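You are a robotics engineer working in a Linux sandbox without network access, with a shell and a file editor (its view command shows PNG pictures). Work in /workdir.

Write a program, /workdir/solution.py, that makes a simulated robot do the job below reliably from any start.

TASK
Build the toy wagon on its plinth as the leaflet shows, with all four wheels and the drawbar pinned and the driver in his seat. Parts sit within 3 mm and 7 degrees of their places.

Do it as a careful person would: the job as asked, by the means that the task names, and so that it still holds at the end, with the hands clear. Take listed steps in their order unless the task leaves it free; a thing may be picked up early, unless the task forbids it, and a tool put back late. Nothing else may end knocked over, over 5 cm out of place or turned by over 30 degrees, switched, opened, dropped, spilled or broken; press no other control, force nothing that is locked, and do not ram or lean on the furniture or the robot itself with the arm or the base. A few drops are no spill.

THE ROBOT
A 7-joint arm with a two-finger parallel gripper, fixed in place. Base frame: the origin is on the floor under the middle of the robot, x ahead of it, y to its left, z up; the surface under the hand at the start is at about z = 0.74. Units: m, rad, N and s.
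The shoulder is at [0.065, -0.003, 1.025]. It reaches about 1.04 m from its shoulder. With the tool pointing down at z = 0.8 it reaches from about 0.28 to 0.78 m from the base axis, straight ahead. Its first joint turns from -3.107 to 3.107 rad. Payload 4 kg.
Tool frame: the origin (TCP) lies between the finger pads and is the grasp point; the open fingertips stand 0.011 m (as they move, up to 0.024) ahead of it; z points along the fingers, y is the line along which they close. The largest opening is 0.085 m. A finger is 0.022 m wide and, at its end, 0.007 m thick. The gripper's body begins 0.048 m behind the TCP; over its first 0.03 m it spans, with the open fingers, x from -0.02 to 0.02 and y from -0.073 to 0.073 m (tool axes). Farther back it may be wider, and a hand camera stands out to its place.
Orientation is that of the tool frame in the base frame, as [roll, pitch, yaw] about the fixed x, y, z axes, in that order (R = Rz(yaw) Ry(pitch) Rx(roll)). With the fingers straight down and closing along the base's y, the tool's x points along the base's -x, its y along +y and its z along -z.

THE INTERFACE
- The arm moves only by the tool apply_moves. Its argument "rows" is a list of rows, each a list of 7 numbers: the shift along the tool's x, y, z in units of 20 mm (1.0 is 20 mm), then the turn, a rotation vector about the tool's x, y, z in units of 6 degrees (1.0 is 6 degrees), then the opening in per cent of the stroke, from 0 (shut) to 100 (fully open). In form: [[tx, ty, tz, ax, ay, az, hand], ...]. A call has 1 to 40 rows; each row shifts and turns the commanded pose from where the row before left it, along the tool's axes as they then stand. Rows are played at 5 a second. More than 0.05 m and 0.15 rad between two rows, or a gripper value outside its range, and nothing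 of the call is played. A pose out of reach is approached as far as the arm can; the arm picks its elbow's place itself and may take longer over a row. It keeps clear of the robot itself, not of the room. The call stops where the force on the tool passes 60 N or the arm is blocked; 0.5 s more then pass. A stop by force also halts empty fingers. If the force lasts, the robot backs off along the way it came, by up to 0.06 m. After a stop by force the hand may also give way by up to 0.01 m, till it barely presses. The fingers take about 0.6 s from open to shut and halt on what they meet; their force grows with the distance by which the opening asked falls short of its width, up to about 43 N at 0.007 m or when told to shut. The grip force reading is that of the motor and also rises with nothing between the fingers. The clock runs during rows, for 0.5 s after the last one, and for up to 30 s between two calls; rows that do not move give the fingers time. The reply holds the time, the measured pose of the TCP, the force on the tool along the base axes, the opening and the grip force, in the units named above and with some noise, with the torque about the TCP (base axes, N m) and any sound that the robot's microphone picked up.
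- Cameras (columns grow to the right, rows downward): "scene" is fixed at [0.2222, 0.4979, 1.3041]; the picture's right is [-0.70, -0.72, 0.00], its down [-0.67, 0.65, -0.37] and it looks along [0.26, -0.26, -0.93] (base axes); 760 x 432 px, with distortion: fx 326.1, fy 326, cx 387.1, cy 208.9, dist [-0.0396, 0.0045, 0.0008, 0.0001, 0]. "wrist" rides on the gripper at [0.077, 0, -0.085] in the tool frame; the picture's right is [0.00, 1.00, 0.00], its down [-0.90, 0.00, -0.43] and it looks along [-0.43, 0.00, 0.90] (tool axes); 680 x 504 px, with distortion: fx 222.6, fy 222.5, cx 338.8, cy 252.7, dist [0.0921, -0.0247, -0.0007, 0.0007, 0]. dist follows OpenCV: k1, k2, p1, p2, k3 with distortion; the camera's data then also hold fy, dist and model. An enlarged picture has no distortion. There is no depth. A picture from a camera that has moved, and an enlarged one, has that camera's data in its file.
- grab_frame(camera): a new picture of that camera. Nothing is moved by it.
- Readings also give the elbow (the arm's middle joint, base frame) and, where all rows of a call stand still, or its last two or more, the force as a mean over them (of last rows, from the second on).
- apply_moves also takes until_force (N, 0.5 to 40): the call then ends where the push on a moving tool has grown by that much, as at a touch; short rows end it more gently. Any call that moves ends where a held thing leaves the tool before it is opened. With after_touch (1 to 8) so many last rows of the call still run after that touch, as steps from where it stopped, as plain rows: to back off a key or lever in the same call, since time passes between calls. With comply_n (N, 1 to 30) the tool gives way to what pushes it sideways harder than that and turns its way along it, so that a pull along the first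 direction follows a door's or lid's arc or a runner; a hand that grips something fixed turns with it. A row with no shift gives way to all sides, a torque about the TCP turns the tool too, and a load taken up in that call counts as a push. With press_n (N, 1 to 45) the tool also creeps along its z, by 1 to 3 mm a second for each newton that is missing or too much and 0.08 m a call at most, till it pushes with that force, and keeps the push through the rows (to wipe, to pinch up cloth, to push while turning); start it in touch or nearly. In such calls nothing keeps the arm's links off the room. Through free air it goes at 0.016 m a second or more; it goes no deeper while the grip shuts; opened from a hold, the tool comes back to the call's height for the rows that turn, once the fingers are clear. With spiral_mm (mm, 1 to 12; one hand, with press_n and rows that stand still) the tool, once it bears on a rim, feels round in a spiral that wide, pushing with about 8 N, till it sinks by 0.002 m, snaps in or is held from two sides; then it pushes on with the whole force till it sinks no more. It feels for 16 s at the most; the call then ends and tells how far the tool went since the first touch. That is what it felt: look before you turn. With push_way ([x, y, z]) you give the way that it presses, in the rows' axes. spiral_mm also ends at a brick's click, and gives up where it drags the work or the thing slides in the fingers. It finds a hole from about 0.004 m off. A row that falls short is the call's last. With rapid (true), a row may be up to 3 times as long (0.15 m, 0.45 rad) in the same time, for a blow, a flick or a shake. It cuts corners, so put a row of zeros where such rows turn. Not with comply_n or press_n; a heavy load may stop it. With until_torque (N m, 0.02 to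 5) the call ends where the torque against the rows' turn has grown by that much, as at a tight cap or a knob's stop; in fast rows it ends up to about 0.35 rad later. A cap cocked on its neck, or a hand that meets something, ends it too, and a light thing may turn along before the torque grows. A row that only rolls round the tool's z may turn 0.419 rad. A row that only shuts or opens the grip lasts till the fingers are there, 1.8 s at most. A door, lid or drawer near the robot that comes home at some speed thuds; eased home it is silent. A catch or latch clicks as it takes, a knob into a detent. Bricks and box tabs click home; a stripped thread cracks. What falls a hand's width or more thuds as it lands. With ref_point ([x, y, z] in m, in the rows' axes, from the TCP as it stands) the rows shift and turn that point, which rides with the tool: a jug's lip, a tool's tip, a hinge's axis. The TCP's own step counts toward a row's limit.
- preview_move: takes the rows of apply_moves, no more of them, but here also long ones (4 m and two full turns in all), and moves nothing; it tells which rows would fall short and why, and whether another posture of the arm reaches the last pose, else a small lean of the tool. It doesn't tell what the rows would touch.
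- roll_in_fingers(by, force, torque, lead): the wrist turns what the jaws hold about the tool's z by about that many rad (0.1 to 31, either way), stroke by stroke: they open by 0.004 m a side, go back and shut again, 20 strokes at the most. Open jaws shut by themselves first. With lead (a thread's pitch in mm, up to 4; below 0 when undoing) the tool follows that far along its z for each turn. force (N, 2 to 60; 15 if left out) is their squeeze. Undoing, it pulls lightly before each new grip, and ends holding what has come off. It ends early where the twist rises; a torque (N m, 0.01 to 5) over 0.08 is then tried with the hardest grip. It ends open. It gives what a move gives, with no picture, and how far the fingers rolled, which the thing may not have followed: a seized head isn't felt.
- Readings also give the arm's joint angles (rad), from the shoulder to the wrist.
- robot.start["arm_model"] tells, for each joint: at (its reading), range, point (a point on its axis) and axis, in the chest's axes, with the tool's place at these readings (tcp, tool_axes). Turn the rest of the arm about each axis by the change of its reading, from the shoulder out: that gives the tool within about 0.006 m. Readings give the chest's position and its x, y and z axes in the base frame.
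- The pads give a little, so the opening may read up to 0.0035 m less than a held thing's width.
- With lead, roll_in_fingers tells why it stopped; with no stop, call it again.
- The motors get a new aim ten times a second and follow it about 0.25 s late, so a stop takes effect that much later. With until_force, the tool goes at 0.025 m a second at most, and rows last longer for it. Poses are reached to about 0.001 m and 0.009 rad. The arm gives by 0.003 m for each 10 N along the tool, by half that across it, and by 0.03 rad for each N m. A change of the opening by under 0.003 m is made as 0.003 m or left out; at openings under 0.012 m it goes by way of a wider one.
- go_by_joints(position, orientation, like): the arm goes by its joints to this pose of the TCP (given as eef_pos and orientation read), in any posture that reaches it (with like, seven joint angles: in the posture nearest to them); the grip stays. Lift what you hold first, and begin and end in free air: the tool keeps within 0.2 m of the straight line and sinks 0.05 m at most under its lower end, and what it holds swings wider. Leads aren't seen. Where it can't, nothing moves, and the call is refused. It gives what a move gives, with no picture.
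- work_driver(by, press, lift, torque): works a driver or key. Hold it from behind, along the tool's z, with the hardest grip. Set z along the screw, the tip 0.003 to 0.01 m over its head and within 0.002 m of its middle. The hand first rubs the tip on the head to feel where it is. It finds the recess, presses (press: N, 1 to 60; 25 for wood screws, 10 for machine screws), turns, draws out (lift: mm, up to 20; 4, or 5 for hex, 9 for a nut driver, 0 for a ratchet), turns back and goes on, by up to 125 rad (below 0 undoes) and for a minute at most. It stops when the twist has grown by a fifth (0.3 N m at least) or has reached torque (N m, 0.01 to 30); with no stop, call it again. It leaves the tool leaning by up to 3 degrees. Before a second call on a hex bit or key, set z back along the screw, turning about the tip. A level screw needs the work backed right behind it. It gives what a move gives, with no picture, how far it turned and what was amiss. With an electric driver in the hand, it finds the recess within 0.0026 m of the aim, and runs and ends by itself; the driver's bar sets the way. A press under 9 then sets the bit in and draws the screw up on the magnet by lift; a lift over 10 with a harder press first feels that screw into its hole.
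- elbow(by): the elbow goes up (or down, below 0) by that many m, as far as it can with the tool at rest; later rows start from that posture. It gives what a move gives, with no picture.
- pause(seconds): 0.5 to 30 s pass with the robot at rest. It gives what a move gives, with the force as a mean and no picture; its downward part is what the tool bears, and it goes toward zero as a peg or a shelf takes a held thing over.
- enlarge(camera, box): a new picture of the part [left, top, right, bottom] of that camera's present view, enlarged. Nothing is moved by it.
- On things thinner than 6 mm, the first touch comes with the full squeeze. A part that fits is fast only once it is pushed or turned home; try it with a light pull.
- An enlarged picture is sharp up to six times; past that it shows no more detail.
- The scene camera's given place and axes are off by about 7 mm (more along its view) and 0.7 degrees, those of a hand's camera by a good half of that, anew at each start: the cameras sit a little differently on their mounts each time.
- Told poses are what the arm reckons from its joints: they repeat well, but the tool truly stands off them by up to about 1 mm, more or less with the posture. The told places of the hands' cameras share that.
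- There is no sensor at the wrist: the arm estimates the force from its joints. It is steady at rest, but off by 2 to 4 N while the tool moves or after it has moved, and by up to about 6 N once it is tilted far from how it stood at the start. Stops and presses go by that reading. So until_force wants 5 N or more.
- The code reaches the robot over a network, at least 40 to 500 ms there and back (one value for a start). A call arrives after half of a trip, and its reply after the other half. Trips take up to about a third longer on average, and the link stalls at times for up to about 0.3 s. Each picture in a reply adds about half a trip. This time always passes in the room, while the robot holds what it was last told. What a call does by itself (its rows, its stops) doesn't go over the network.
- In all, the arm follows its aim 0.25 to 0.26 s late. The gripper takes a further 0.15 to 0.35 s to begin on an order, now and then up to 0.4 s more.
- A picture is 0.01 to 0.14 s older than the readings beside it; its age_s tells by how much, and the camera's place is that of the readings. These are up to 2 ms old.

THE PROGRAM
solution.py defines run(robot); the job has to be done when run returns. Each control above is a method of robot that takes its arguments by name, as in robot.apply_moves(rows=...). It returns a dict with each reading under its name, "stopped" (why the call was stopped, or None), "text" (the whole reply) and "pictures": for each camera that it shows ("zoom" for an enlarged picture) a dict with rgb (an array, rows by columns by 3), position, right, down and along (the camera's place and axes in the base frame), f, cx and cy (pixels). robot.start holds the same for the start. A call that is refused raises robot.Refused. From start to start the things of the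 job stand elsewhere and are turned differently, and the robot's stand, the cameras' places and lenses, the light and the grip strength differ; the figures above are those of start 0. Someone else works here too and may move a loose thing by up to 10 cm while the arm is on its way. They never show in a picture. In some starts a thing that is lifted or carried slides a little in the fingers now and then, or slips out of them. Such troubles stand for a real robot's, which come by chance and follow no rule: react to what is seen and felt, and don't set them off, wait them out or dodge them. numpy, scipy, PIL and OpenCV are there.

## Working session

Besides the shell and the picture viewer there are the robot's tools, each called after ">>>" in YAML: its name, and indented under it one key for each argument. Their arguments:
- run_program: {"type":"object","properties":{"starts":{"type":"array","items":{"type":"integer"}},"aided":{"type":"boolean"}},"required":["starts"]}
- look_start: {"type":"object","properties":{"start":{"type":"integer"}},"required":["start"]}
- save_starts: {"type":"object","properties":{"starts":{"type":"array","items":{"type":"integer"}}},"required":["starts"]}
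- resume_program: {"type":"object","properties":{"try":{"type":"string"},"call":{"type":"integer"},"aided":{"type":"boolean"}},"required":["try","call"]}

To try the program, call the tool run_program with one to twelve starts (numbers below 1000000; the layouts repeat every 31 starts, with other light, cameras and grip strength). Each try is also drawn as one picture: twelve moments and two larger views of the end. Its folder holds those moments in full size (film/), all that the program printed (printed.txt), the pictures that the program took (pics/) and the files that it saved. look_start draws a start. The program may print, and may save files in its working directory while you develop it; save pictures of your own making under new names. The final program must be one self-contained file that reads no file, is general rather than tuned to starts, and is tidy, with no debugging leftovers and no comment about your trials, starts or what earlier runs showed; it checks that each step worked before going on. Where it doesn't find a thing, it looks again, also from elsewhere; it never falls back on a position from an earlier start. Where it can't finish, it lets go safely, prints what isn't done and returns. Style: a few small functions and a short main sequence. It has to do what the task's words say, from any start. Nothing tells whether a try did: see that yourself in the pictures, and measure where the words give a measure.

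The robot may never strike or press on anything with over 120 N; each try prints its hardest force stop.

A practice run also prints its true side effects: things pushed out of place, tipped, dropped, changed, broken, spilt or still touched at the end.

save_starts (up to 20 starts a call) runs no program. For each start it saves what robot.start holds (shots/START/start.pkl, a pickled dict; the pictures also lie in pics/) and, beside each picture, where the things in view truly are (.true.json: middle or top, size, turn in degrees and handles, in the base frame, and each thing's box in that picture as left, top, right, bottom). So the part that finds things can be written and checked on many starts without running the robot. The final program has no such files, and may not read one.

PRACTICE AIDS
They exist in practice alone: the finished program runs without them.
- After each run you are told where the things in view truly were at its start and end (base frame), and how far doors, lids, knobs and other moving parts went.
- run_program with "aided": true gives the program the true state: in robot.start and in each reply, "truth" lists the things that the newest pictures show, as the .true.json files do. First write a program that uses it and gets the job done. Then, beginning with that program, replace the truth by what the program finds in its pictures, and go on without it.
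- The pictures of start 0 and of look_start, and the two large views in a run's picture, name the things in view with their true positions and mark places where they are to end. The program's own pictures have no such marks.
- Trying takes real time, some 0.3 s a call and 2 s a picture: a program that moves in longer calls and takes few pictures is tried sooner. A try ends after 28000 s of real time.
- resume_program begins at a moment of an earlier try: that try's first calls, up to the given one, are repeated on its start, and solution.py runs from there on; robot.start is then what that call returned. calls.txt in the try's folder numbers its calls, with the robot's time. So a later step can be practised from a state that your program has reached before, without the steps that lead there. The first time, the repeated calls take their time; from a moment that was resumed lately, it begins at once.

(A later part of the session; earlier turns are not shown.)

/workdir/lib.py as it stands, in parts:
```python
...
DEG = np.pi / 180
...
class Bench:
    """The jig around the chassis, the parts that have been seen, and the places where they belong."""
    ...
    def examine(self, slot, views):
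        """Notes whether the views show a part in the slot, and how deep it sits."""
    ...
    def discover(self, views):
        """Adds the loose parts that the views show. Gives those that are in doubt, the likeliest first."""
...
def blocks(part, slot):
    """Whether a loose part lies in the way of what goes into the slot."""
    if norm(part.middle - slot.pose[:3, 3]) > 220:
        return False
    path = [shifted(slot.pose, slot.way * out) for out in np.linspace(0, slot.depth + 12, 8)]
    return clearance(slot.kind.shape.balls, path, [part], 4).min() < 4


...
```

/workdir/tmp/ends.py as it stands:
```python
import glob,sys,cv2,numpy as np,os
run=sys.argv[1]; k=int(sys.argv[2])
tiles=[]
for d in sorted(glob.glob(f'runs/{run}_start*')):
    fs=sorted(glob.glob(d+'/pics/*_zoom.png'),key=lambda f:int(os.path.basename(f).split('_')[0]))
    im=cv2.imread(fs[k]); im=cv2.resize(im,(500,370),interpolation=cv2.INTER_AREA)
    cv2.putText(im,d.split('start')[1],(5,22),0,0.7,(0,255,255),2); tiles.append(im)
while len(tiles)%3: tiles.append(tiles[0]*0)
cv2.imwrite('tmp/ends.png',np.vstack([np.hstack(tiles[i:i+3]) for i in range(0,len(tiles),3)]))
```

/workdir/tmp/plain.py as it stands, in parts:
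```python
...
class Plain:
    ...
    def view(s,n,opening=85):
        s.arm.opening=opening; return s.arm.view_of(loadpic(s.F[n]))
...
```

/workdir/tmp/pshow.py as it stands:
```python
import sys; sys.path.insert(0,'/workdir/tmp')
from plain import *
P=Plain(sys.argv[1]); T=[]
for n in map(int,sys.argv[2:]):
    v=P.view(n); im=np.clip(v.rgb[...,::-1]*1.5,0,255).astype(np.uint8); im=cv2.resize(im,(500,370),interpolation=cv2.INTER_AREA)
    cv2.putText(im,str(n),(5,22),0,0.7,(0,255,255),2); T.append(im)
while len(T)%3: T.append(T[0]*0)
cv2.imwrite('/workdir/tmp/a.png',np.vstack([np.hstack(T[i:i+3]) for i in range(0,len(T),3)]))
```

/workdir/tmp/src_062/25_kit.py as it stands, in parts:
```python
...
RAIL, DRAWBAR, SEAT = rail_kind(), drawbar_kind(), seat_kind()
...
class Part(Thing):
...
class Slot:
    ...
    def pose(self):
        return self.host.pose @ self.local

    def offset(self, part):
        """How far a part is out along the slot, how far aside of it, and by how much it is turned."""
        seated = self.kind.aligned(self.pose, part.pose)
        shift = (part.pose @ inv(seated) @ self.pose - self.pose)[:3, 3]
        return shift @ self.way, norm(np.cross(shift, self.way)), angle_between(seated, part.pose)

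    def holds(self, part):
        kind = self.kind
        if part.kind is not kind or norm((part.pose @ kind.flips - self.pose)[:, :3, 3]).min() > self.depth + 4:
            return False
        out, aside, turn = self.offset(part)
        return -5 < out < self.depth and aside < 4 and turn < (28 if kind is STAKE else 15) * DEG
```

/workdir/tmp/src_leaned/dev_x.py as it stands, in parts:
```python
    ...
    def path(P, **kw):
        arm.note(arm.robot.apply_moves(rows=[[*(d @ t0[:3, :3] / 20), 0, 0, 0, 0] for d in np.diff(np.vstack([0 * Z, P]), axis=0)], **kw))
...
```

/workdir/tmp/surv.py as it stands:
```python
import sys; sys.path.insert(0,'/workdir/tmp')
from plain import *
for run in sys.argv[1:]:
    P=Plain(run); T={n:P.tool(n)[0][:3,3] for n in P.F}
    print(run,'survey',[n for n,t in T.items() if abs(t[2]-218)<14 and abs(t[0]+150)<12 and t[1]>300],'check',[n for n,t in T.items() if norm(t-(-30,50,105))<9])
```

>>> run_program:
  starts: [15516,15517,15518,15519,15520,15521,15522]
  aided: false

```text
start 15516: the program ran to its end; ended at 1395 s after 656 calls; force stops 0; side effects: none; picture: runs/064_start15516/film.png
truly, at the start (base frame, m): wooden linchpin middle [0.164, 0.575, 0.759], turned -82.0 degrees; wooden linchpin middle [0.173, 0.555, 0.757], turned -52.0 degrees; wooden linchpin middle [0.433, 0.594, 0.759], turned -31.0 degrees; wooden linchpin middle [0.796, 0.098, 0.759], turned 43.0 degrees; wooden linchpin middle [0.562, 0.148, 0.759], turned -180.0 degrees; wagon wheel middle [0.388, 0.493, 0.783], turned 49.0 degrees; wagon wheel middle [0.447, 0.561, 0.783], turned 49.0 degrees; wagon wheel middle [0.684, 0.239, 0.783], turned 49.0 degrees; wagon wheel middle [0.742, 0.307, 0.783], turned 49.0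 degrees; turned stake middle [0.282, 0.599, 0.789], turned -41.0 degrees; turned stake middle [0.311, 0.633, 0.789], turned -41.0 degrees; turned stake middle [0.316, 0.57, 0.789], turned -41.0 degrees; turned stake middle [0.345, 0.604, 0.789], turned -41.0 degrees; side rail middle [0.904, 0.165, 0.757], turned 169.0 degrees; side rail middle [0.76, 0.196, 0.757], turned -97.0 degrees; drawbar middle [0.494, 0.26, 0.757], turned -149.0 degrees
truly, at the end (base frame, m): wooden linchpin middle [0.552, 0.503, 0.79], turned -76.0 degrees; wooden linchpin middle [0.668, 0.401, 0.791], turned 168.0 degrees; wooden linchpin middle [0.512, 0.339, 0.812], turned 7.0 degrees; wooden linchpin middle [0.47, 0.409, 0.79], turned 54.0 degrees; wooden linchpin middle [0.587, 0.307, 0.79], turned -90.0 degrees; wagon wheel middle [0.483, 0.398, 0.787], turned 49.0 degrees; wagon wheel middle [0.564, 0.492, 0.787], turned 49.0 degrees; wagon wheel middle [0.655, 0.412, 0.787], turned 49.0 degrees; wagon wheel middle [0.574, 0.319, 0.787], turned 49.0 degrees; turned stake middle [0.543, 0.418, 0.837], turned -86.0 degrees; turned stake middle [0.585, 0.381, 0.837], turned 18.0 degrees; turned stake middle [0.644, 0.448, 0.837], turned 35.0 degrees; turned stake middle [0.602, 0.485, 0.837], turned 16.0 degrees; side rail middle [0.614, 0.415, 0.864], turned 139.0 degrees; side rail middle [0.573, 0.451, 0.864], turned -42.0 degrees; drawbar middle [0.486, 0.309, 0.792], turned -41.0 degrees
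The wagon is built.

start 15517: the program ran to its end; ended at 4115 s after 1984 calls; force stops 0; side effects: none; picture: runs/064_start15517/film.png
truly, at the start (base frame, m): wooden linchpin middle [0.214, 0.546, 0.759], turned 146.0 degrees; wooden linchpin middle [0.256, 0.765, 0.759], turned -97.0 degrees; wooden linchpin middle [0.185, 0.765, 0.759], turned 30.0 degrees; wooden linchpin middle [0.677, 0.104, 0.759], turned 44.0 degrees; wooden linchpin middle [0.334, 0.267, 0.759], turned 74.0 degrees; wagon wheel middle [0.282, 0.535, 0.783], turned 43.0 degrees; wagon wheel middle [0.347, 0.596, 0.783], turned 43.0 degrees; wagon wheel middle [0.549, 0.251, 0.783], turned 43.0 degrees; wagon wheel middle [0.615, 0.313, 0.783], turned 43.0 degrees; turned stake middle [0.187, 0.651, 0.789], turned -47.0 degrees; turned stake middle [0.22, 0.682, 0.789], turned -47.0 degrees; turned stake middle [0.218, 0.619, 0.789], turned -47.0 degrees; turned stake middle [0.251, 0.65, 0.789], turned -47.0 degrees; side rail middle [0.584, 0.391, 0.757], turned -74.0 degrees; side rail middle [0.713, 0.245, 0.757], turned 3.0 degrees; drawbar middle [0.078, 0.667, 0.757], turned -47.0 degrees
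truly, at the end (base frame, m): wooden linchpin middle [0.355, 0.442, 0.79], turned -57.0 degrees; wooden linchpin middle [0.389, 0.368, 0.812], turned 62.0 degrees; wooden linchpin middle [0.551, 0.414, 0.79], turned 168.0 degrees; wooden linchpin middle [0.461, 0.329, 0.79], turned -79.0 degrees; wooden linchpin middle [0.445, 0.527, 0.79], turned 99.0 degrees; wagon wheel middle [0.366, 0.43, 0.787], turned 43.0 degrees; wagon wheel middle [0.457, 0.514, 0.787], turned -137.0 degrees; wagon wheel middle [0.449, 0.342, 0.787], turned 43.0 degrees; wagon wheel middle [0.54, 0.426, 0.787], turned 43.0 degrees; turned stake middle [0.428, 0.443, 0.837], turned -83.0 degrees; turned stake middle [0.466, 0.403, 0.837], turned 28.0 degrees; turned stake middle [0.532, 0.464, 0.837], turned -77.0 degrees; turned stake middle [0.494, 0.505, 0.837], turned -80.0 degrees; side rail middle [0.499, 0.433, 0.864], turned -47.0 degrees; side rail middle [0.46, 0.474, 0.864], turned -47.0 degrees; drawbar middle [0.36, 0.341, 0.792], turned -47.0 degrees
Setback: the linchpin has slipped out of the fingers
Setback: the linchpin has slipped out of the fingers
Setback: the side rail does not go in
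Setback: no headway is made with the side rail
Setback: things have moved at the side rail
Setback: no headway is made with the side rail
The wagon is built.

start 15518: the program ran to its end; ended at 1509 s after 653 calls; force stops 0; side effects: none; picture: runs/064_start15518/film.png
truly, at the start (base frame, m): wooden linchpin middle [0.423, 0.511, 0.759], turned -48.0 degrees; wooden linchpin middle [0.399, 0.439, 0.759], turned -96.0 degrees; wooden linchpin middle [0.622, 0.595, 0.759], turned -32.0 degrees; wooden linchpin middle [0.649, -0.146, 0.759], turned 166.0 degrees; wooden linchpin middle [0.456, -0.058, 0.759], turned 117.0 degrees; wagon wheel middle [0.549, 0.36, 0.783], turned 5.0 degrees; wagon wheel middle [0.638, 0.369, 0.783], turned 5.0 degrees; wagon wheel middle [0.585, -0.028, 0.783], turned 5.0 degrees; wagon wheel middle [0.674, -0.02, 0.783], turned 5.0 degrees; turned stake middle [0.546, 0.511, 0.789], turned -85.0 degrees; turned stake middle [0.591, 0.515, 0.789], turned -85.0 degrees; turned stake middle [0.55, 0.466, 0.789], turned -85.0 degrees; turned stake middle [0.595, 0.47, 0.789], turned -85.0 degrees; side rail middle [0.665, -0.2, 0.757], turned 97.0 degrees; side rail middle [0.732, -0.09, 0.757], turned 108.0 degrees; drawbar middle [0.617, 0.279, 0.757], turned 141.0 degrees
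truly, at the end (base frame, m): wooden linchpin middle [0.548, 0.242, 0.79], turned 16.0 degrees; wooden linchpin middle [0.672, 0.253, 0.79], turned 17.0 degrees; wooden linchpin middle [0.53, 0.162, 0.812], turned 136.0 degrees; wooden linchpin middle [0.563, 0.088, 0.79], turned 61.0 degrees; wooden linchpin middle [0.686, 0.099, 0.79], turned 40.0 degrees; wagon wheel middle [0.55, 0.225, 0.787], turned -175.0 degrees; wagon wheel middle [0.674, 0.236, 0.787], turned -175.0 degrees; wagon wheel middle [0.561, 0.105, 0.787], turned 5.0 degrees; wagon wheel middle [0.685, 0.116, 0.787], turned 5.0 degrees; turned stake middle [0.607, 0.197, 0.837], turned -99.0 degrees; turned stake middle [0.612, 0.142, 0.837], turned -162.0 degrees; turned stake middle [0.702, 0.15, 0.837], turned -117.0 degrees; turned stake middle [0.697, 0.206, 0.837], turned -40.0 degrees; side rail middle [0.657, 0.146, 0.864], turned 95.0 degrees; side rail middle [0.652, 0.201, 0.864], turned 96.0 degrees; drawbar middle [0.491, 0.159, 0.792], turned -85.0 degrees
Setback: things have moved at the linchpin
The wagon is built.

start 15519: the program ran to its end; ended at 1586 s after 706 calls; force stops 0; side effects: none; picture: runs/064_start15519/film.png
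truly, at the start (base frame, m): wooden linchpin middle [0.245, 0.348, 0.759], turned 50.0 degrees; wooden linchpin middle [0.287, 0.156, 0.757], turned -112.0 degrees; wooden linchpin middle [0.087, 0.425, 0.759], turned 117.0 degrees; wooden linchpin middle [0.443, 0.052, 0.759], turned -164.0 degrees; wooden linchpin middle [0.713, -0.038, 0.759], turned 107.0 degrees; wagon wheel middle [0.287, 0.402, 0.783], turned 45.0 degrees; wagon wheel middle [0.35, 0.466, 0.783], turned 45.0 degrees; wagon wheel middle [0.563, 0.126, 0.783], turned 45.0 degrees; wagon wheel middle [0.626, 0.19, 0.783], turned 45.0 degrees; turned stake middle [0.188, 0.516, 0.789], turned -45.0 degrees; turned stake middle [0.22, 0.548, 0.789], turned -45.0 degrees; turned stake middle [0.22, 0.484, 0.789], turned -45.0 degrees; turned stake middle [0.252, 0.516, 0.789], turned -45.0 degrees; side rail middle [0.655, 0.036, 0.757], turned 85.0 degrees; side rail middle [0.64, 0.144, 0.757], turned -44.0 degrees; drawbar middle [0.161, 0.601, 0.757], turned 127.0 degrees
truly, at the end (base frame, m): wooden linchpin middle [0.451, 0.399, 0.79], turned -102.0 degrees; wooden linchpin middle [0.559, 0.289, 0.79], turned -102.0 degrees; wooden linchpin middle [0.362, 0.312, 0.79], turned -100.0 degrees; wooden linchpin middle [0.398, 0.239, 0.812], turned 25.0 degrees; wooden linchpin middle [0.471, 0.202, 0.79], turned 56.0 degrees; wagon wheel middle [0.374, 0.3, 0.787], turned -135.0 degrees; wagon wheel middle [0.462, 0.387, 0.787], turned -135.0 degrees; wagon wheel middle [0.459, 0.214, 0.787], turned -135.0 degrees; wagon wheel middle [0.547, 0.301, 0.787], turned -135.0 degrees; turned stake middle [0.475, 0.275, 0.837], turned -76.0 degrees; turned stake middle [0.435, 0.315, 0.837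], turned -91.0 degrees; turned stake middle [0.539, 0.338, 0.837], turned -76.0 degrees; turned stake middle [0.5, 0.378, 0.837], turned -91.0 degrees; side rail middle [0.468, 0.346, 0.864], turned 135.0 degrees; side rail middle [0.507, 0.306, 0.864], turned -45.0 degrees; drawbar middle [0.37, 0.211, 0.792], turned -45.0 degrees
Setback: the fingers meet something on their way to the linchpin
The wagon is built.

start 15520: the program ran to its end; ended at 1729 s after 751 calls; force stops 0; side effects: none; picture: runs/064_start15520/film.png
truly, at the start (base frame, m): wooden linchpin middle [0.321, 0.584, 0.759], turned -53.0 degrees; wooden linchpin middle [0.175, 0.663, 0.759], turned 141.0 degrees; wooden linchpin middle [0.102, 0.479, 0.759], turned -17.0 degrees; wooden linchpin middle [0.606, 0.201, 0.759], turned 70.0 degrees; wooden linchpin middle [0.601, 0.345, 0.759], turned -9.0 degrees; wagon wheel middle [0.281, 0.482, 0.783], turned 48.0 degrees; wagon wheel middle [0.341, 0.549, 0.783], turned 48.0 degrees; wagon wheel middle [0.569, 0.219, 0.783], turned 48.0 degrees; wagon wheel middle [0.63, 0.286, 0.783], turned 48.0 degrees; turned stake middle [0.177, 0.591, 0.789], turned -42.0 degrees; turned stake middle [0.208, 0.625, 0.789], turned -42.0 degrees; turned stake middle [0.211, 0.561, 0.789], turned -42.0 degrees; turned stake middle [0.241, 0.594, 0.789], turned -42.0 degrees; side rail middle [0.764, 0.113, 0.757], turned -77.0 degrees; side rail middle [0.4, 0.198, 0.757], turned -32.0 degrees; drawbar middle [0.161, 0.409, 0.757], turned 43.0 degrees
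truly, at the end (base frame, m): wooden linchpin middle [0.401, 0.324, 0.812], turned 6.0 degrees; wooden linchpin middle [0.475, 0.291, 0.79], turned -99.0 degrees; wooden linchpin middle [0.361, 0.395, 0.79], turned -75.0 degrees; wooden linchpin middle [0.559, 0.383, 0.79], turned 126.0 degrees; wooden linchpin middle [0.444, 0.487, 0.79], turned 105.0 degrees; wagon wheel middle [0.374, 0.383, 0.787], turned 48.0 degrees; wagon wheel middle [0.457, 0.476, 0.787], turned -132.0 degrees; wagon wheel middle [0.464, 0.302, 0.787], turned -132.0 degrees; wagon wheel middle [0.546, 0.394, 0.787], turned 48.0 degrees; turned stake middle [0.475, 0.364, 0.837], turned -87.0 degrees; turned stake middle [0.434, 0.402, 0.837], turned -86.0 degrees; turned stake middle [0.536, 0.431, 0.837], turned -73.0 degrees; turned stake middle [0.495, 0.469, 0.837], turned -73.0 degrees; side rail middle [0.505, 0.397, 0.864], turned -43.0 degrees; side rail middle [0.464, 0.435, 0.864], turned -42.0 degrees; drawbar middle [0.375, 0.294, 0.792], turned -41.0 degrees
Setback: the wheel has slipped out of the fingers
Setback: things have moved at the linchpin
Setback: the driver has slipped out of the fingers
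The wagon is built.

start 15521: the program ran to its end; ended at 1620 s after 718 calls; force stops 0; side effects: none; picture: runs/064_start15521/film.png
truly, at the start (base frame, m): wooden linchpin middle [0.391, 0.411, 0.759], turned 18.0 degrees; wooden linchpin middle [0.045, 0.497, 0.759], turned 123.0 degrees; wooden linchpin middle [0.355, 0.196, 0.759], turned 40.0 degrees; wooden linchpin middle [0.495, -0.08, 0.763], turned -177.0 degrees; wagon wheel middle [0.279, 0.406, 0.783], turned 45.0 degrees; wagon wheel middle [0.343, 0.469, 0.783], turned 45.0 degrees; wagon wheel middle [0.552, 0.128, 0.783], turned 45.0 degrees; wagon wheel middle [0.616, 0.191, 0.783], turned 45.0 degrees; turned stake middle [0.182, 0.52, 0.789], turned -45.0 degrees; turned stake middle [0.214, 0.552, 0.789], turned -45.0 degrees; turned stake middle [0.213, 0.488, 0.789], turned -45.0 degrees; turned stake middle [0.245, 0.52, 0.789], turned -45.0 degrees; side rail middle [0.709, 0.14, 0.757], turned -112.0 degrees; side rail middle [0.481, 0.176, 0.757], turned 161.0 degrees; drawbar middle [0.248, 0.232, 0.757], turned -142.0 degrees; wagon seat middle [0.321, 0.156, 0.773], turned -147.0 degrees
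truly, at the end (base frame, m): wooden linchpin middle [0.353, 0.315, 0.79], turned 103.0 degrees; wooden linchpin middle [0.389, 0.241, 0.812], turned 25.0 degrees; wooden linchpin middle [0.55, 0.291, 0.79], turned 123.0 degrees; wooden linchpin middle [0.462, 0.204, 0.79], turned 124.0 degrees; wooden linchpin middle [0.442, 0.402, 0.79], turned 101.0 degrees; wagon wheel middle [0.365, 0.302, 0.787], turned -135.0 degrees; wagon wheel middle [0.454, 0.389, 0.787], turned 45.0 degrees; wagon wheel middle [0.45, 0.217, 0.787], turned 45.0 degrees; wagon wheel middle [0.538, 0.304, 0.787], turned 45.0 degrees; turned stake middle [0.465, 0.277, 0.837], turned -90.0 degrees; turned stake middle [0.426, 0.317, 0.837], turned -91.0 degrees; turned stake middle [0.53, 0.34, 0.837], turned -77.0 degrees; turned stake middle [0.491, 0.38, 0.837], turned -93.0 degrees; side rail middle [0.497, 0.309, 0.864], turned -46.0 degrees; side rail middle [0.458, 0.349, 0.864], turned 134.0 degrees; drawbar middle [0.361, 0.214, 0.792], turned -46.0 degrees
Setback: the side rail has slipped out of the fingers
Setback: the linchpin has slipped out of the fingers
Setback: the side rail has slipped out of the fingers
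The wagon is built.

start 15522: the program ran to its end; ended at 1391 s after 666 calls; force stops 0; side effects: none; picture: runs/064_start15522/film.png
truly, at the start (base frame, m): wooden linchpin middle [0.197, 0.237, 0.759], turned 73.0 degrees; wooden linchpin middle [0.24, 0.302, 0.759], turned 70.0 degrees; wooden linchpin middle [0.031, 0.603, 0.759], turned -127.0 degrees; wooden linchpin middle [0.411, 0.194, 0.759], turned 44.0 degrees; wooden linchpin middle [0.501, 0.29, 0.759], turned 144.0 degrees; wagon wheel middle [0.207, 0.467, 0.783], turned 43.0 degrees; wagon wheel middle [0.273, 0.528, 0.783], turned 43.0 degrees; wagon wheel middle [0.473, 0.181, 0.783], turned 43.0 degrees; wagon wheel middle [0.538, 0.243, 0.783], turned 43.0 degrees; turned stake middle [0.113, 0.584, 0.789], turned -47.0 degrees; turned stake middle [0.146, 0.615, 0.789], turned -47.0 degrees; turned stake middle [0.143, 0.551, 0.789], turned -47.0 degrees; turned stake middle [0.176, 0.582, 0.789], turned -47.0 degrees; side rail middle [0.512, 0.155, 0.757], turned 139.0 degrees; side rail middle [0.567, 0.059, 0.757], turned -9.0 degrees; drawbar middle [0.163, 0.351, 0.757], turned -61.0 degrees
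truly, at the end (base frame, m): wooden linchpin middle [0.37, 0.458, 0.79], turned -148.0 degrees; wooden linchpin middle [0.313, 0.299, 0.812], turned 84.0 degrees; wooden linchpin middle [0.28, 0.373, 0.79], turned 98.0 degrees; wooden linchpin middle [0.476, 0.345, 0.79], turned -148.0 degrees; wooden linchpin middle [0.385, 0.26, 0.79], turned -103.0 degrees; wagon wheel middle [0.291, 0.361, 0.787], turned 43.0 degrees; wagon wheel middle [0.382, 0.445, 0.787], turned -137.0 degrees; wagon wheel middle [0.374, 0.273, 0.787], turned -137.0 degrees; wagon wheel middle [0.464, 0.357, 0.787], turned 43.0 degrees; turned stake middle [0.391, 0.333, 0.837], turned -80.0 degrees; turned stake middle [0.353, 0.374, 0.837], turned -80.0 degrees; turned stake middle [0.457, 0.394, 0.837], turned -104.0 degrees; turned stake middle [0.419, 0.436, 0.837], turned -78.0 degrees; side rail middle [0.386, 0.405, 0.864], turned 133.0 degrees; side rail middle [0.425, 0.364, 0.864], turned -47.0 degrees; drawbar middle [0.285, 0.273, 0.792], turned -47.0 degrees
The wagon is built.
```

```bash
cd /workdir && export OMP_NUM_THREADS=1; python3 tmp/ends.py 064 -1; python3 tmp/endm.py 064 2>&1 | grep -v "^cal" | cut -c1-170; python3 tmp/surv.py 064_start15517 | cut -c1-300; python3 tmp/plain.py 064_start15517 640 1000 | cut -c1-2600
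```

```text
15516 views 2  | seat: up -0.0 aside 0.3 turn 0.5 (edges 0.87)  | driver: up 0.2 aside 0.2 turn 0.2 (edges 0.88)
15517 views 2  | seat: up 0.0 aside 0.7 turn 1.0 (edges 0.87)  | driver: up 0.1 aside 0.4 turn 0.3 (edges 0.84)
15518 views 2  | seat: up 0.0 aside 0.3 turn 0.3 (edges 0.85)  | driver: up 0.2 aside 0.3 turn 0.4 (edges 0.89)
15519 views 2  | seat: up 0.2 aside 0.6 turn 0.8 (edges 0.84)  | driver: up 0.2 aside 0.9 turn 0.1 (edges 0.88)
15520 views 2  | seat: up 0.0 aside 0.5 turn 0.6 (edges 0.88)  | driver: up 0.1 aside 0.7 turn 0.3 (edges 0.89)
15521 views 2  | seat: up -0.0 aside 0.3 turn 0.7 (edges 0.86)  | driver: up 0.1 aside 0.6 turn 0.2 (edges 0.87)
15522 views 2  | seat: up -0.2 aside 0.5 turn 0.5 (edges 0.85)  | driver: up 0.2 aside 1.0 turn 0.3 (edges 0.86)
cal 0.949896480331263 [1.05 1.02 0.93]
064_start15517 survey [187, 750, 1252, 1323, 1829] check []
640 [-225, 52, 36]; 642 [-166, 157, 38]; 644 [-169, 90, 2]; 652 [37, 28, 77]; 659 [36, 28, 114]; 661 [7, -32, 150]; 663 [7, 89, 150]; 665 [64, -246, 36]; 667 [7, -349, 37]; 669 [56, -320, 3]; 677 [32, 28, 78]; 684 [33, 28, 70]; 686 [30, 28, 72]; 688 [33, 29, 78]; 695 [32, 28, 68]; 697 [30, 28, 70]; 699 [33, 28, 76]; 706 [32, 28, 73]; 713 [33, 29, 74]; 720 [33, 28, 74]; 727 [31, 28, 68]; 729 [32, 29, 70]; 731 [34, 27, 75]; 744 [-150, -315, 205]; 746 [-149, -105, 205]; 748 [-150, 106, 205]; 750 [-152, 315, 206]; 752 [-30, 50, 89]; 755 [-29, -50, 90]; 757 [-30, -50, 90]; 759 [-30, 49, 90]; 761 [-61, -334, 25]; 763 [-5, -436, 57]; 765 [-120, -354, 234]; 767 [-119, -118, 235]; 769 [-120, 118, 235]; 772 [-120, 354, 233]; 775 [-87, 53, 47]; 777 [-187, -7, 13]; 779 [-61, 91, 38]; 781 [60, 90, 38]; 783 [60, -30, 84]; 785 [-60, -29, 84]; 787 [45, 77, 84]; 790 [105, -28, 83]; 792 [104, 27, 83]; 794 [44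, -76, 83]; 796 [-16, 246, 17]; 798 [-18, 363, 36]; 800 [-131, 365, 39]; 802 [-130, 245, 38]; 804 [-161, -315, 38]; 807 [-40, -315, 38]; 809 [-61, -406, 20]; 811 [55, -403, 52]; 813 [-119, -355, 235]; 815 [-120, -118, 236]; 817 [-121, 118, 234]; 819 [-120, 354, 234]; 821 [-95, 59, 44]; 825 [-93, -62, 42]; 828 [-60, 90, 38]; 830 [59, 90, 38]; 832 [61, -29, 84]; 834 [-59, -30, 83]; 836 [44, 77, 84]; 838 [104, -27, 83]; 840 [103, 27, 83]; 842 [44, -77, 84]; 844 [-16, 245, 18]; 846 [-18, 364, 36]; 848 [-130, 365, 38]; 850 [-130, 246, 38]; 852 [-159, -316, 36]; 855 [-40, -315, 39]; 857 [-61, -405, 22]; 859 [55, -403, 54]; 861 [-119, -356, 235]; 863 [-120, -118, 235]; 865 [-118, 118, 235]; 868 [-120, 354, 235]; 871 [-94, 57, 44]; 875 [-93, -63, 41]; 878 [-60, 90, 38]; 880 [60, 91, 39]; 882 [61, -30, 83]; 884 [-60, -30, 83]; 886 [44, 77, 84]; 888 [104, -27, 84]; 890 [104, 28, 84]; 892 [43, -77, 84]; 894 [-15, 245, 17]; 896 [-19, 364, 35]; 898 [-130, 365, 39]; 900 [-131, 245, 39]; 902 [-160, -315, 38]; 905 [-40, -315, 38]; 907 [-61, -405, 22]; 909 [54, -403, 51]; 911 [-119, -355, 235]; 913 [-120, -118, 235]; 915 [-119, 118, 235]; 917 [-120, 354, 235]; 919 [-95, 57, 45]; 923 [-93, -63, 41]; 926 [-59, 90, 38]; 928 [59, 90, 38]; 930 [60, -30, 83]; 932 [-60, -29, 84]; 934 [44, 76, 83]; 937 [104, -27, 83]; 939 [104, 27, 84]; 941 [43, -76, 84]; 943 [-14, 245, 16]; 945 [-19, 364, 35]; 947 [-130, 365, 39]; 949 [-131, 246, 38]; 951 [-159, -315, 38]; 954 [-39, -315, 38]; 956 [-61, -406, 20]; 958 [54, -404, 52]; 960 [-120, -355, 234]; 962 [-119, -118, 234]; 964 [-120, 118, 236]; 966 [-121, 355, 236]; 968 [-94, 57, 45]; 972 [-94, -63, 41]; 975 [-60, 90, 38]; 977 [59, 91, 39]; 979 [60, -3
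```

View /workdir/tmp/ends.png

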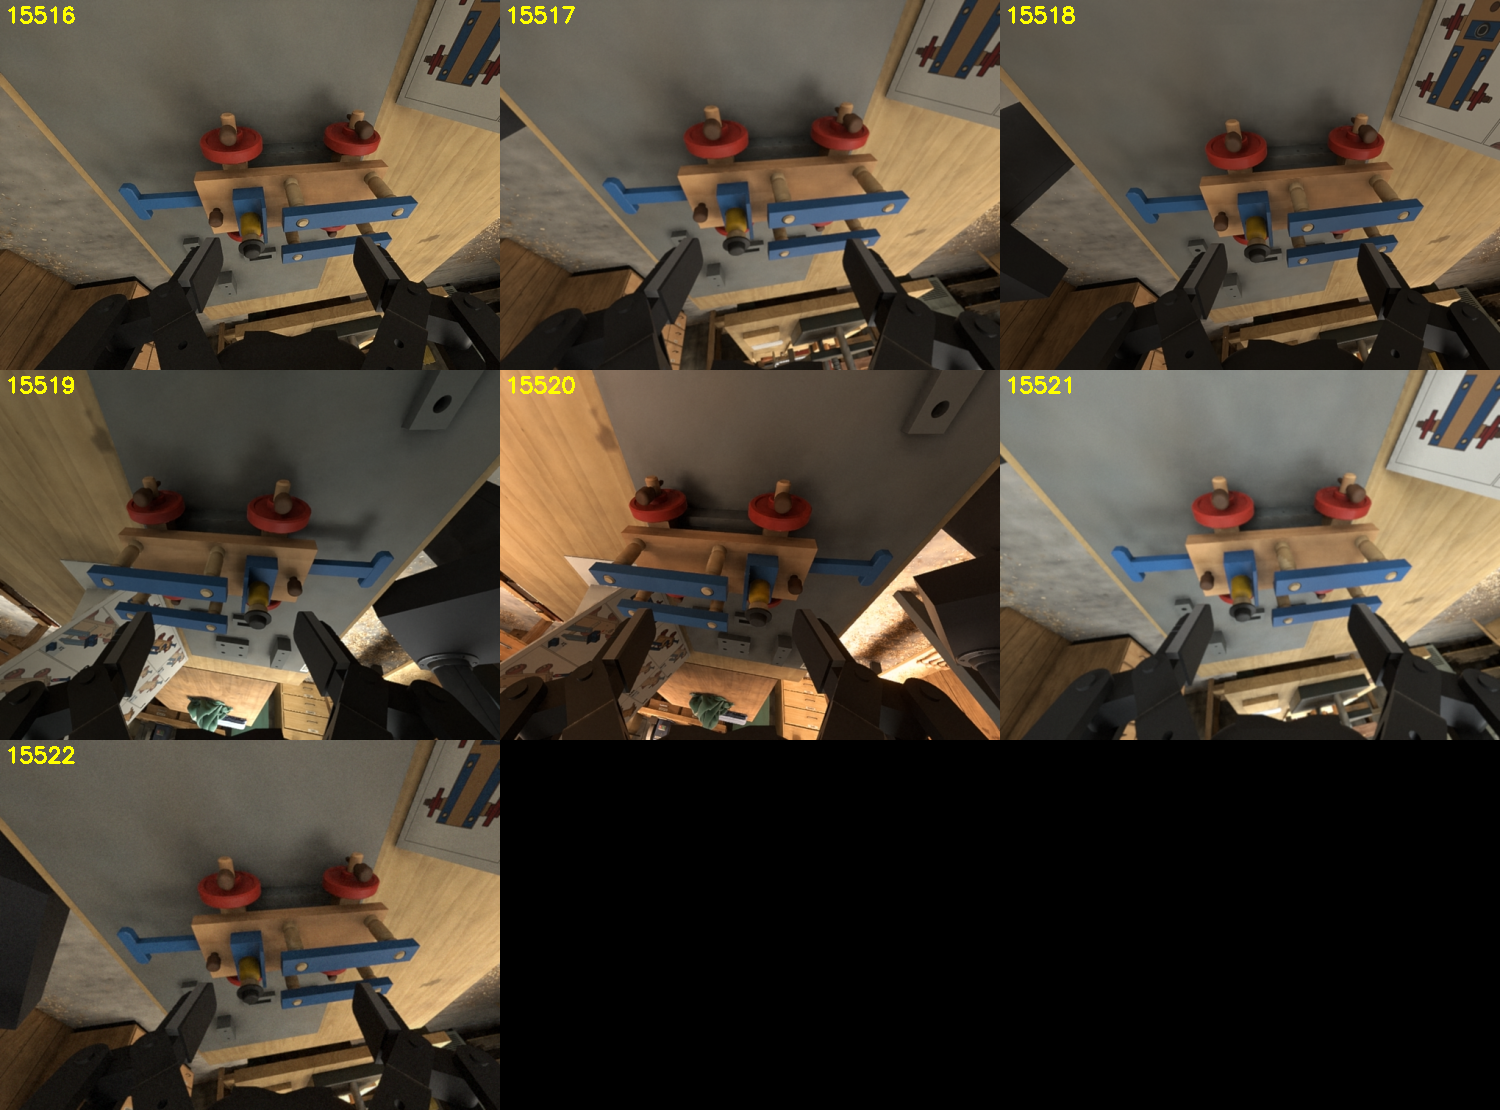

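```bash
cd /workdir && export OMP_NUM_THREADS=1 && python3 tmp/pshow.py 064_start15517 652 659 661 663 677 744 752 761 763; python3 tmp/plain.py 064_start15517 1240 1345 | cut -c1-1500;  python3 tmp/plain.py 064_start15517 1825 1984 | cut -c1-1500
```

```text
1241 [-159, -315, 38]; 1244 [-39, -315, 38]; 1246 [-150, -314, 204]; 1248 [-150, -106, 206]; 1250 [-150, 105, 206]; 1252 [-150, 315, 205]; 1254 [-29, -48, 87]; 1256 [-29, 49, 91]; 1258 [-121, 354, 233]; 1260 [-121, 119, 235]; 1262 [-120, -118, 235]; 1264 [-121, -354, 234]; 1266 [-57, -335, 13]; 1268 [0, -439, 45]; 1270 [-93, -63, 42]; 1274 [-93, 58, 44]; 1277 [-37, 4, 83]; 1279 [67, 63, 84]; 1281 [61, -91, 38]; 1283 [-60, -89, 39]; 1285 [103, -28, 84]; 1287 [44, 77, 84]; 1289 [104, 28, 83]; 1291 [44, -76, 83]; 1293 [-15, 245, 17]; 1295 [-18, 364, 36]; 1297 [-130, 364, 38]; 1299 [-131, 245, 38]; 1301 [-159, -315, 36]; 1303 [-40, -314, 39]; 1305 [-29, 50, 89]; 1307 [-31, -50, 90]; 1309 [-60, -349, 11]; 1312 [53, -346, 42]; 1315 [39, -352, 2]; 1317 [-149, -314, 205]; 1319 [-150, -105, 204]; 1321 [-151, 105, 205]; 1323 [-151, 316, 205]; 1325 [-30, -49, 90]; 1327 [-30, 50, 91]; 1329 [-30, 50, 89]; 1331 [-30, -49, 90]; 1333 [-62, -353, 7]; 1335 [54, -350, 40]; 1337 [-120, -355, 235]; 1339 [-121, -118, 236]; 1342 [-121, 118, 235]; 1345 [-121, 354, 234]
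1825 [-150, -105, 206]; 1827 [-150, 105, 204]; 1829 [-150, 315, 205]; 1831 [-30, -49, 89]; 1833 [-30, 50, 91]; 1835 [-121, 354, 234]; 1837 [-120, 118, 234]; 1839 [-121, -117, 234]; 1841 [-120, -355, 232]; 1843 [-58, -338, 23]; 1845 [-3, -440, 54]; 1847 [-94, -63, 40]; 1851 [-94, 57, 44]; 1854 [-37, 4, 84]; 1856 [67, 63, 84]; 1858 [60, -90, 39]; 1860 [-60, -90, 40]; 1862 [103, -28, 84]; 1864 [44, 77, 85]; 1866 [104, 27, 83]; 1868 [43, -76, 84]; 1870 [-15, 245, 17]; 1872 [-19, 364, 35]; 1874 [-130, 365, 40]; 1876 [-130, 246, 39]; 1878 [-159, -315, 38]; 1880 [-40, -315, 38]; 1882 [-29, 50, 90]; 1884 [-30, -50, 90]; 1887 [26, -326, 37]; 1889 [-32, -430, 37]; 1891 [18, -394, 11]; 1899 [33, 28, 79]; 1901 [35, 28, 76]; 1908 [32, 28, 112]; 1910 [-30, 51, 90]; 1912 [-31, -49, 90]; 1914 [-62, -350, 11]; 1917 [54, -347, 43]; 1919 [11, -391, 2]; 1927 [33, -27, 79]; 1934 [24, -28, 115]; 1936 [-77, -247, 53]; 1938 [-138, -349, 52]; 1940 [-80, -307, 9]; 1949 [-53, 1, 29]; 1950 [-53, 1, 28]; 1957 [-52, -1, 62]; 1959 [-201, 120, 58]; 1961 [-201, 241, 59]; 1963 [-170, 180, 36]; 1971 [-53, 1, 74]; 1978 [-53, -1, 107]; 1980 [-30, -50, 89]; 1982 [-29, 50, 90]
```

View /workdir/tmp/a.png

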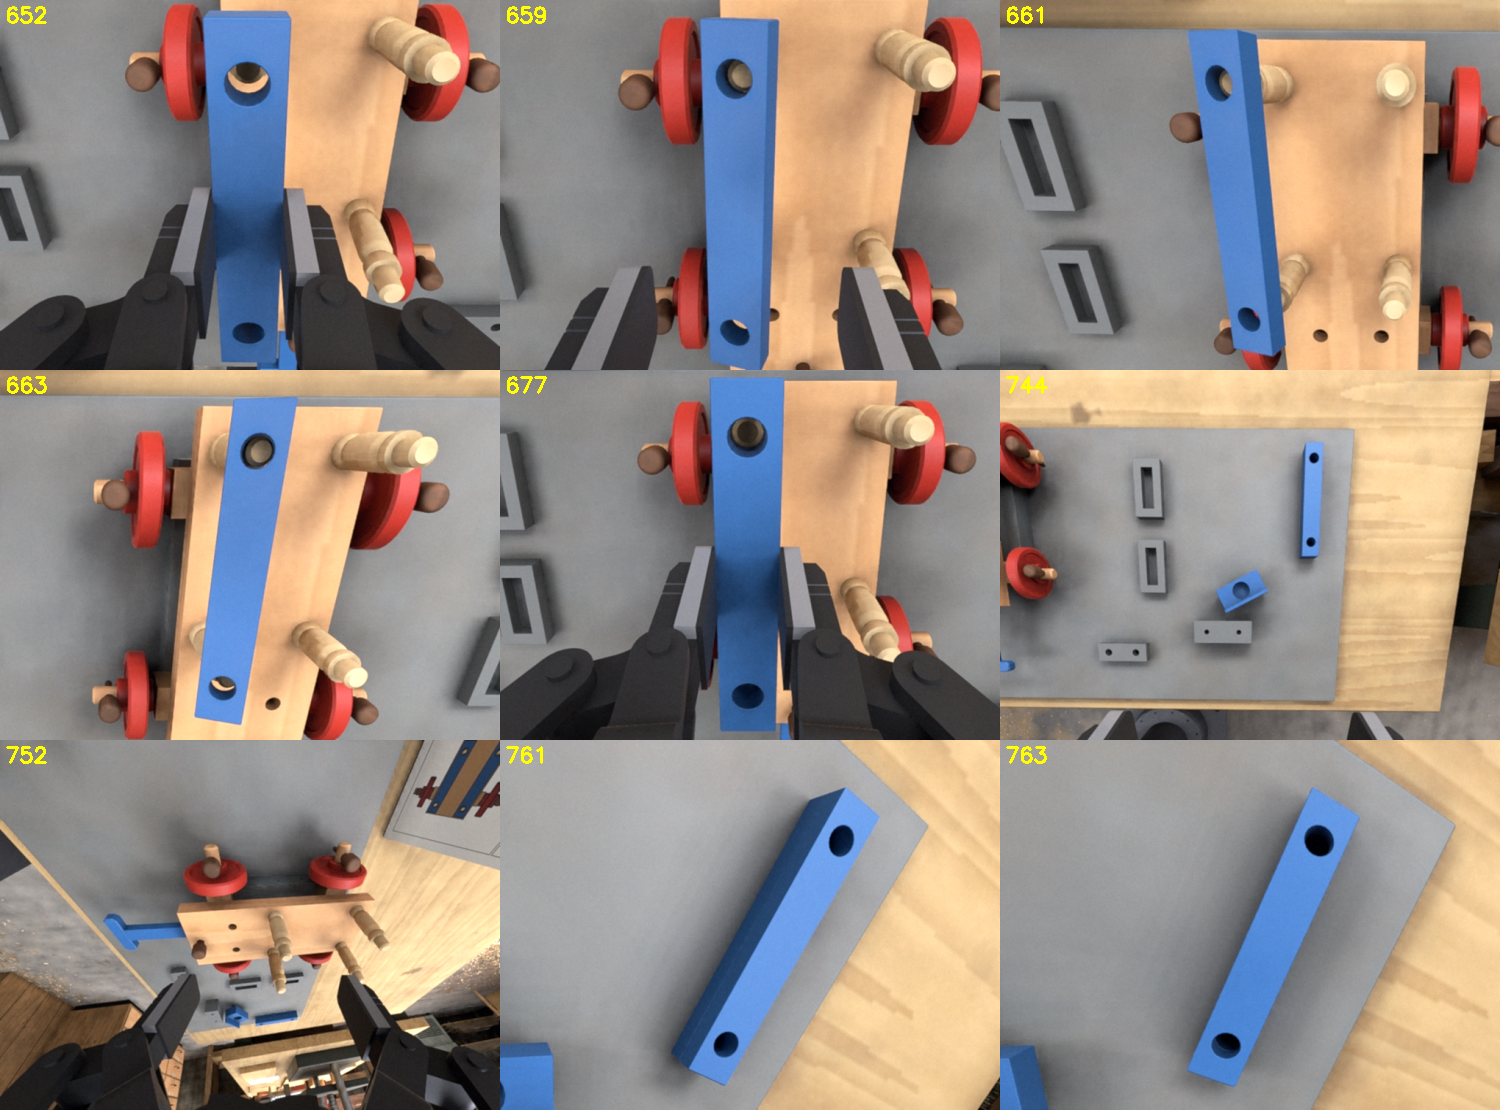

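```bash
cd /workdir && export OMP_NUM_THREADS=1; sed -n 128,219p src/25_kit.py; cat > tmp/x2.py <<'E'
import sys; sys.path.insert(0,'/workdir/tmp')
from plain import *
P=Plain('064_start15517'); b=Bench(); b.parts=[Part(s.kind,s.pose) for s in b.places[:14]]
slot=b.places[14]
b.examine(slot,[P.view(659,45)])
V=[P.view(661),P.view(663)]
b.examine(slot,V)
for s in b.places[10:14]: b.examine(s,V)
t=time.time(); d=b.discover(V); print(time.time()-t,[(p.kind.name,p.middle,p.score) for p in d])
for p in b.parts:
    if p.kind is RAIL: print(p.middle,p.pose[:3,:3],np.array(slot.offset(p))/(1,1,DEG),slot.holds(p),blocks(p,slot))
E
python3 tmp/x2.py 2>&1 | cut -c1-200
```

```text
    kind.grip([(0, 0, 45)], 24, Y, -Z, 9.0, (0, 10, 20, 30), 1)
    kind.grip([(0, 0, 20)], 20, Y, -X, 7.0, (0, 20, 35, 45, 55))
    kind.grip([(0, 0, 8)], 20, Y, -X, 5.0, (0, 20, 35, 45), 5)
    kind.grip([(0, y, 26.5) for y in (-7, 0, 7)], 53, Z, -X, 5.0, (0,), 6)
    return kind.grip([(0, 0, 45), (0, 0, 50)], 24, Y, -X, 7.0, (0, 20, 35, 45), 6)


def rail_kind():
    shape = Shape(2.5).box((-61, 61), (-10, 10), (-5.1, 5.1), BLUE)
    for x, side in product((-45, 45), (1, -1)):
        shape.hole((x, 0, 5.1 * side), 5.5, BLUE, Z * side)
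    kind = Kind("side rail", 2, BLUE, shape, [Z], [Y], [X, Y, Z])
    for x, cost in ((0, 0), (22, 1.5), (48, 5)):
        kind.grip([(x, 0, 0)], 20, Y, -Z, 4.0, (0, 10, 20, 30, 40), cost)
    kind.grip([(64, 0, 0)], 20, Y, -Z, 4.0, (0,), 12)
    kind.grip([(x, 10, 0) for x in (0, 30, 52, 62)], 10.2, Z, -Y, 7.0, (0,), 12)
    kind.grip([(64, 10, 0)], 10.2, Z, -Y, 4.5, (0, 20), 16)
    return kind.grip([(61, 10, 0)], 10.2, Z, unit(-X - Y), 11.0, (0, 22, 45), 12)


def drawbar_kind():
    shape = Shape(2.0).box((-80, 10.6), (-8, 8), (-5, 5), BLUE).box((10.6, 14), (-6.9, 6.9), (-3.6, 3.6), BLUE)
    shape.box((-92, -80), (-21.5, 21.5), (-5, 5), BLUE).box((-90, -82), (-24, 24), (-3.3, 3.3), BLUE).joined()
    shape.hole(Z * 5, 3.3, BLUE).hole(Z * -5, 3.3, BLUE, -Z)
    kind = Kind("drawbar", 1, BLUE, shape, [Z], flips=[X])
    kind.grip([(-50, 0, 0)], 16, Y, -Z, 3.5, (0, 10, 20, 30, 40))
    kind.grip([(-86, 0, 0)], 48, Y, -Z, 3.5, (0, 15, 30), 4)
    return kind.grip([(-5, 0, 0)], 16, Y, -Z, 3.5, (0, 15, 30, 40), 4)


def seat_kind():
    shape = Shape().box((-15, 15), (-28, 28), (0, 18), BLUE).box((11.5, 15), (-28, 28), (18, 32), BLUE)
    shape.joined().hole((-1, 0, 18), 10.6, BLUE)
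    for y in (-18, 18):
        shape.turned([(-10, 2.8), (-8.8, 4), (0, 4)], WOOD, frame(Y * y))
    kind = Kind("seat", 1, BLUE, shape, [-X, X, (-0.63, 0, 0.77), (0.63, 0, 0.77), (0.47, 0, -0.88)], [Z, Y, -Y])
    kind.grip([(0, 0, 9)], 56, Y, -Z, 6.5, (0, 10, 20, 30, 40))
    kind.grip([(0, y, 9) for y in (-16, 0, 16)], 30, X, -Z, 4.0, (0, 15, 30), 2)
    kind.grip([(0, y, 10) for y in (-19, 19)], 30, X, -Z, 5.0, (38, 45, 52), 4)
    for x, z, _ in ring(20):
        kind.grip([(0, 0, 11 - 2 * z)], 56, Y, np.array([x, 0, z]), 3.5, (0,), 2)
    return kind


CHASSIS = chassis_shape()
PIN, WHEEL, STAKE, DRIVER = pin_kind(), wheel_kind(), stake_kind(), driver_kind()
RAIL, DRAWBAR, SEAT = rail_kind(), drawbar_kind(), seat_kind()
KINDS = (WHEEL, STAKE, RAIL, DRAWBAR, SEAT, DRIVER, PIN)


class Part(Thing):
    def __init__(self, kind, pose):
        super().__init__(kind.shape, pose)
        self.kind, self.score, self.is_close = kind, 1.0, False

    @property
    def centre(self):
        """About where its centre of mass is."""
        poses, halves, _ = zip(*self.shape.solids)
        return moved(self.pose, np.average(np.array(poses)[:, :3, 3], axis=0, weights=np.prod(halves, axis=1)))

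    @property
    def half_axis(self):
        """From its middle to an end of its longest extent."""
        extents = np.ptp(self.shape.corners, axis=0)
        return self.pose[:3, extents.argmax()] * extents.max() / 2


class Slot:
    """Where a part sits in a host. out is the shift that just frees it; it may be let go by drop short of its seat.
    Into a tight slot, a part has to be twisted."""

    def __init__(self, kind, host, local, out, drop=0.0, is_tight=False):
        self.kind, self.host, self.local, self.drop, self.is_tight = kind, host, local, drop, is_tight
        self.way, self.depth = unit(out), norm(out)

    @property
    def pose(self):
        return self.host.pose @ self.local

    def offset(self, part):
        """How far a part is out along the slot, how far aside of it, and by how much it is turned."""
        seated = self.kind.aligned(self.pose, part.pose)
        shift = (part.pose @ inv(seated) @ self.pose - self.pose)[:3, 3]
        return shift @ self.way, norm(np.cross(shift, self.way)), angle_between(seated, part.pose)

    def holds(self, part):
        kind = self.kind
        if part.kind is not kind or norm((part.pose @ kind.flips - self.pose)[:, :3, 3]).min() > self.depth + 4:
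            return False
        out, aside, turn = self.offset(part)
        return -5 < out < self.depth and aside < 4 and turn < (28 if kind is STAKE else 15) * DEG
   host [-0.5  0.2  0. ] -0.12 0.37
   examine side rail [37. 28. 49.] [-0.1  2.4  2.4] 0.44
   host [-0.4  0.2  0. ] -0.11 0.81
   examine side rail [37. 28. 49.] [0.1 0.5 6.6] 0.49
   host [-0.4  0.2  0. ] -0.1 0.81
   examine stake [ 82.  28. -12.] [-3.   1.2  2.3] 0.29
   host [-0.4  0.2  0. ] -0.1 0.76
   examine stake [ 82. -28. -12.] [0.4 0.3 0.2] 0.83
   host [-0.4  0.2  0. ] -0.1 0.76
   examine stake [ -8.  28. -12.] [3.1 0.5 0.7] 0.32
   host [-0.4  0.2  0. ] -0.1 0.71
   examine stake [ -8. -28. -12.] [-0.3  0.3  0.4] 0.77
   blob side rail [18.  45.5  9.2] [ 0.17  0.98 -0.06] 0.1
   blob side rail [40.7 25.3 32.3] [-0.43  0.25  0.87] 0.18
   wood [86.3 12.4 35.4] [ 0.1  -0.07  0.99] 0.25
   wood [115.9  70.3 -57.1] [-0.05 -0.98 -0.17] 0.27
18.48640275001526 [('stake', array([115.9 ,  70.34, -57.11]), np.float64(0.2724669406587673)), ('stake', array([86.25, 12.39, 35.37]), np.float64(0.24713512829656567)), ('side rail', array([40.66, 25.
```

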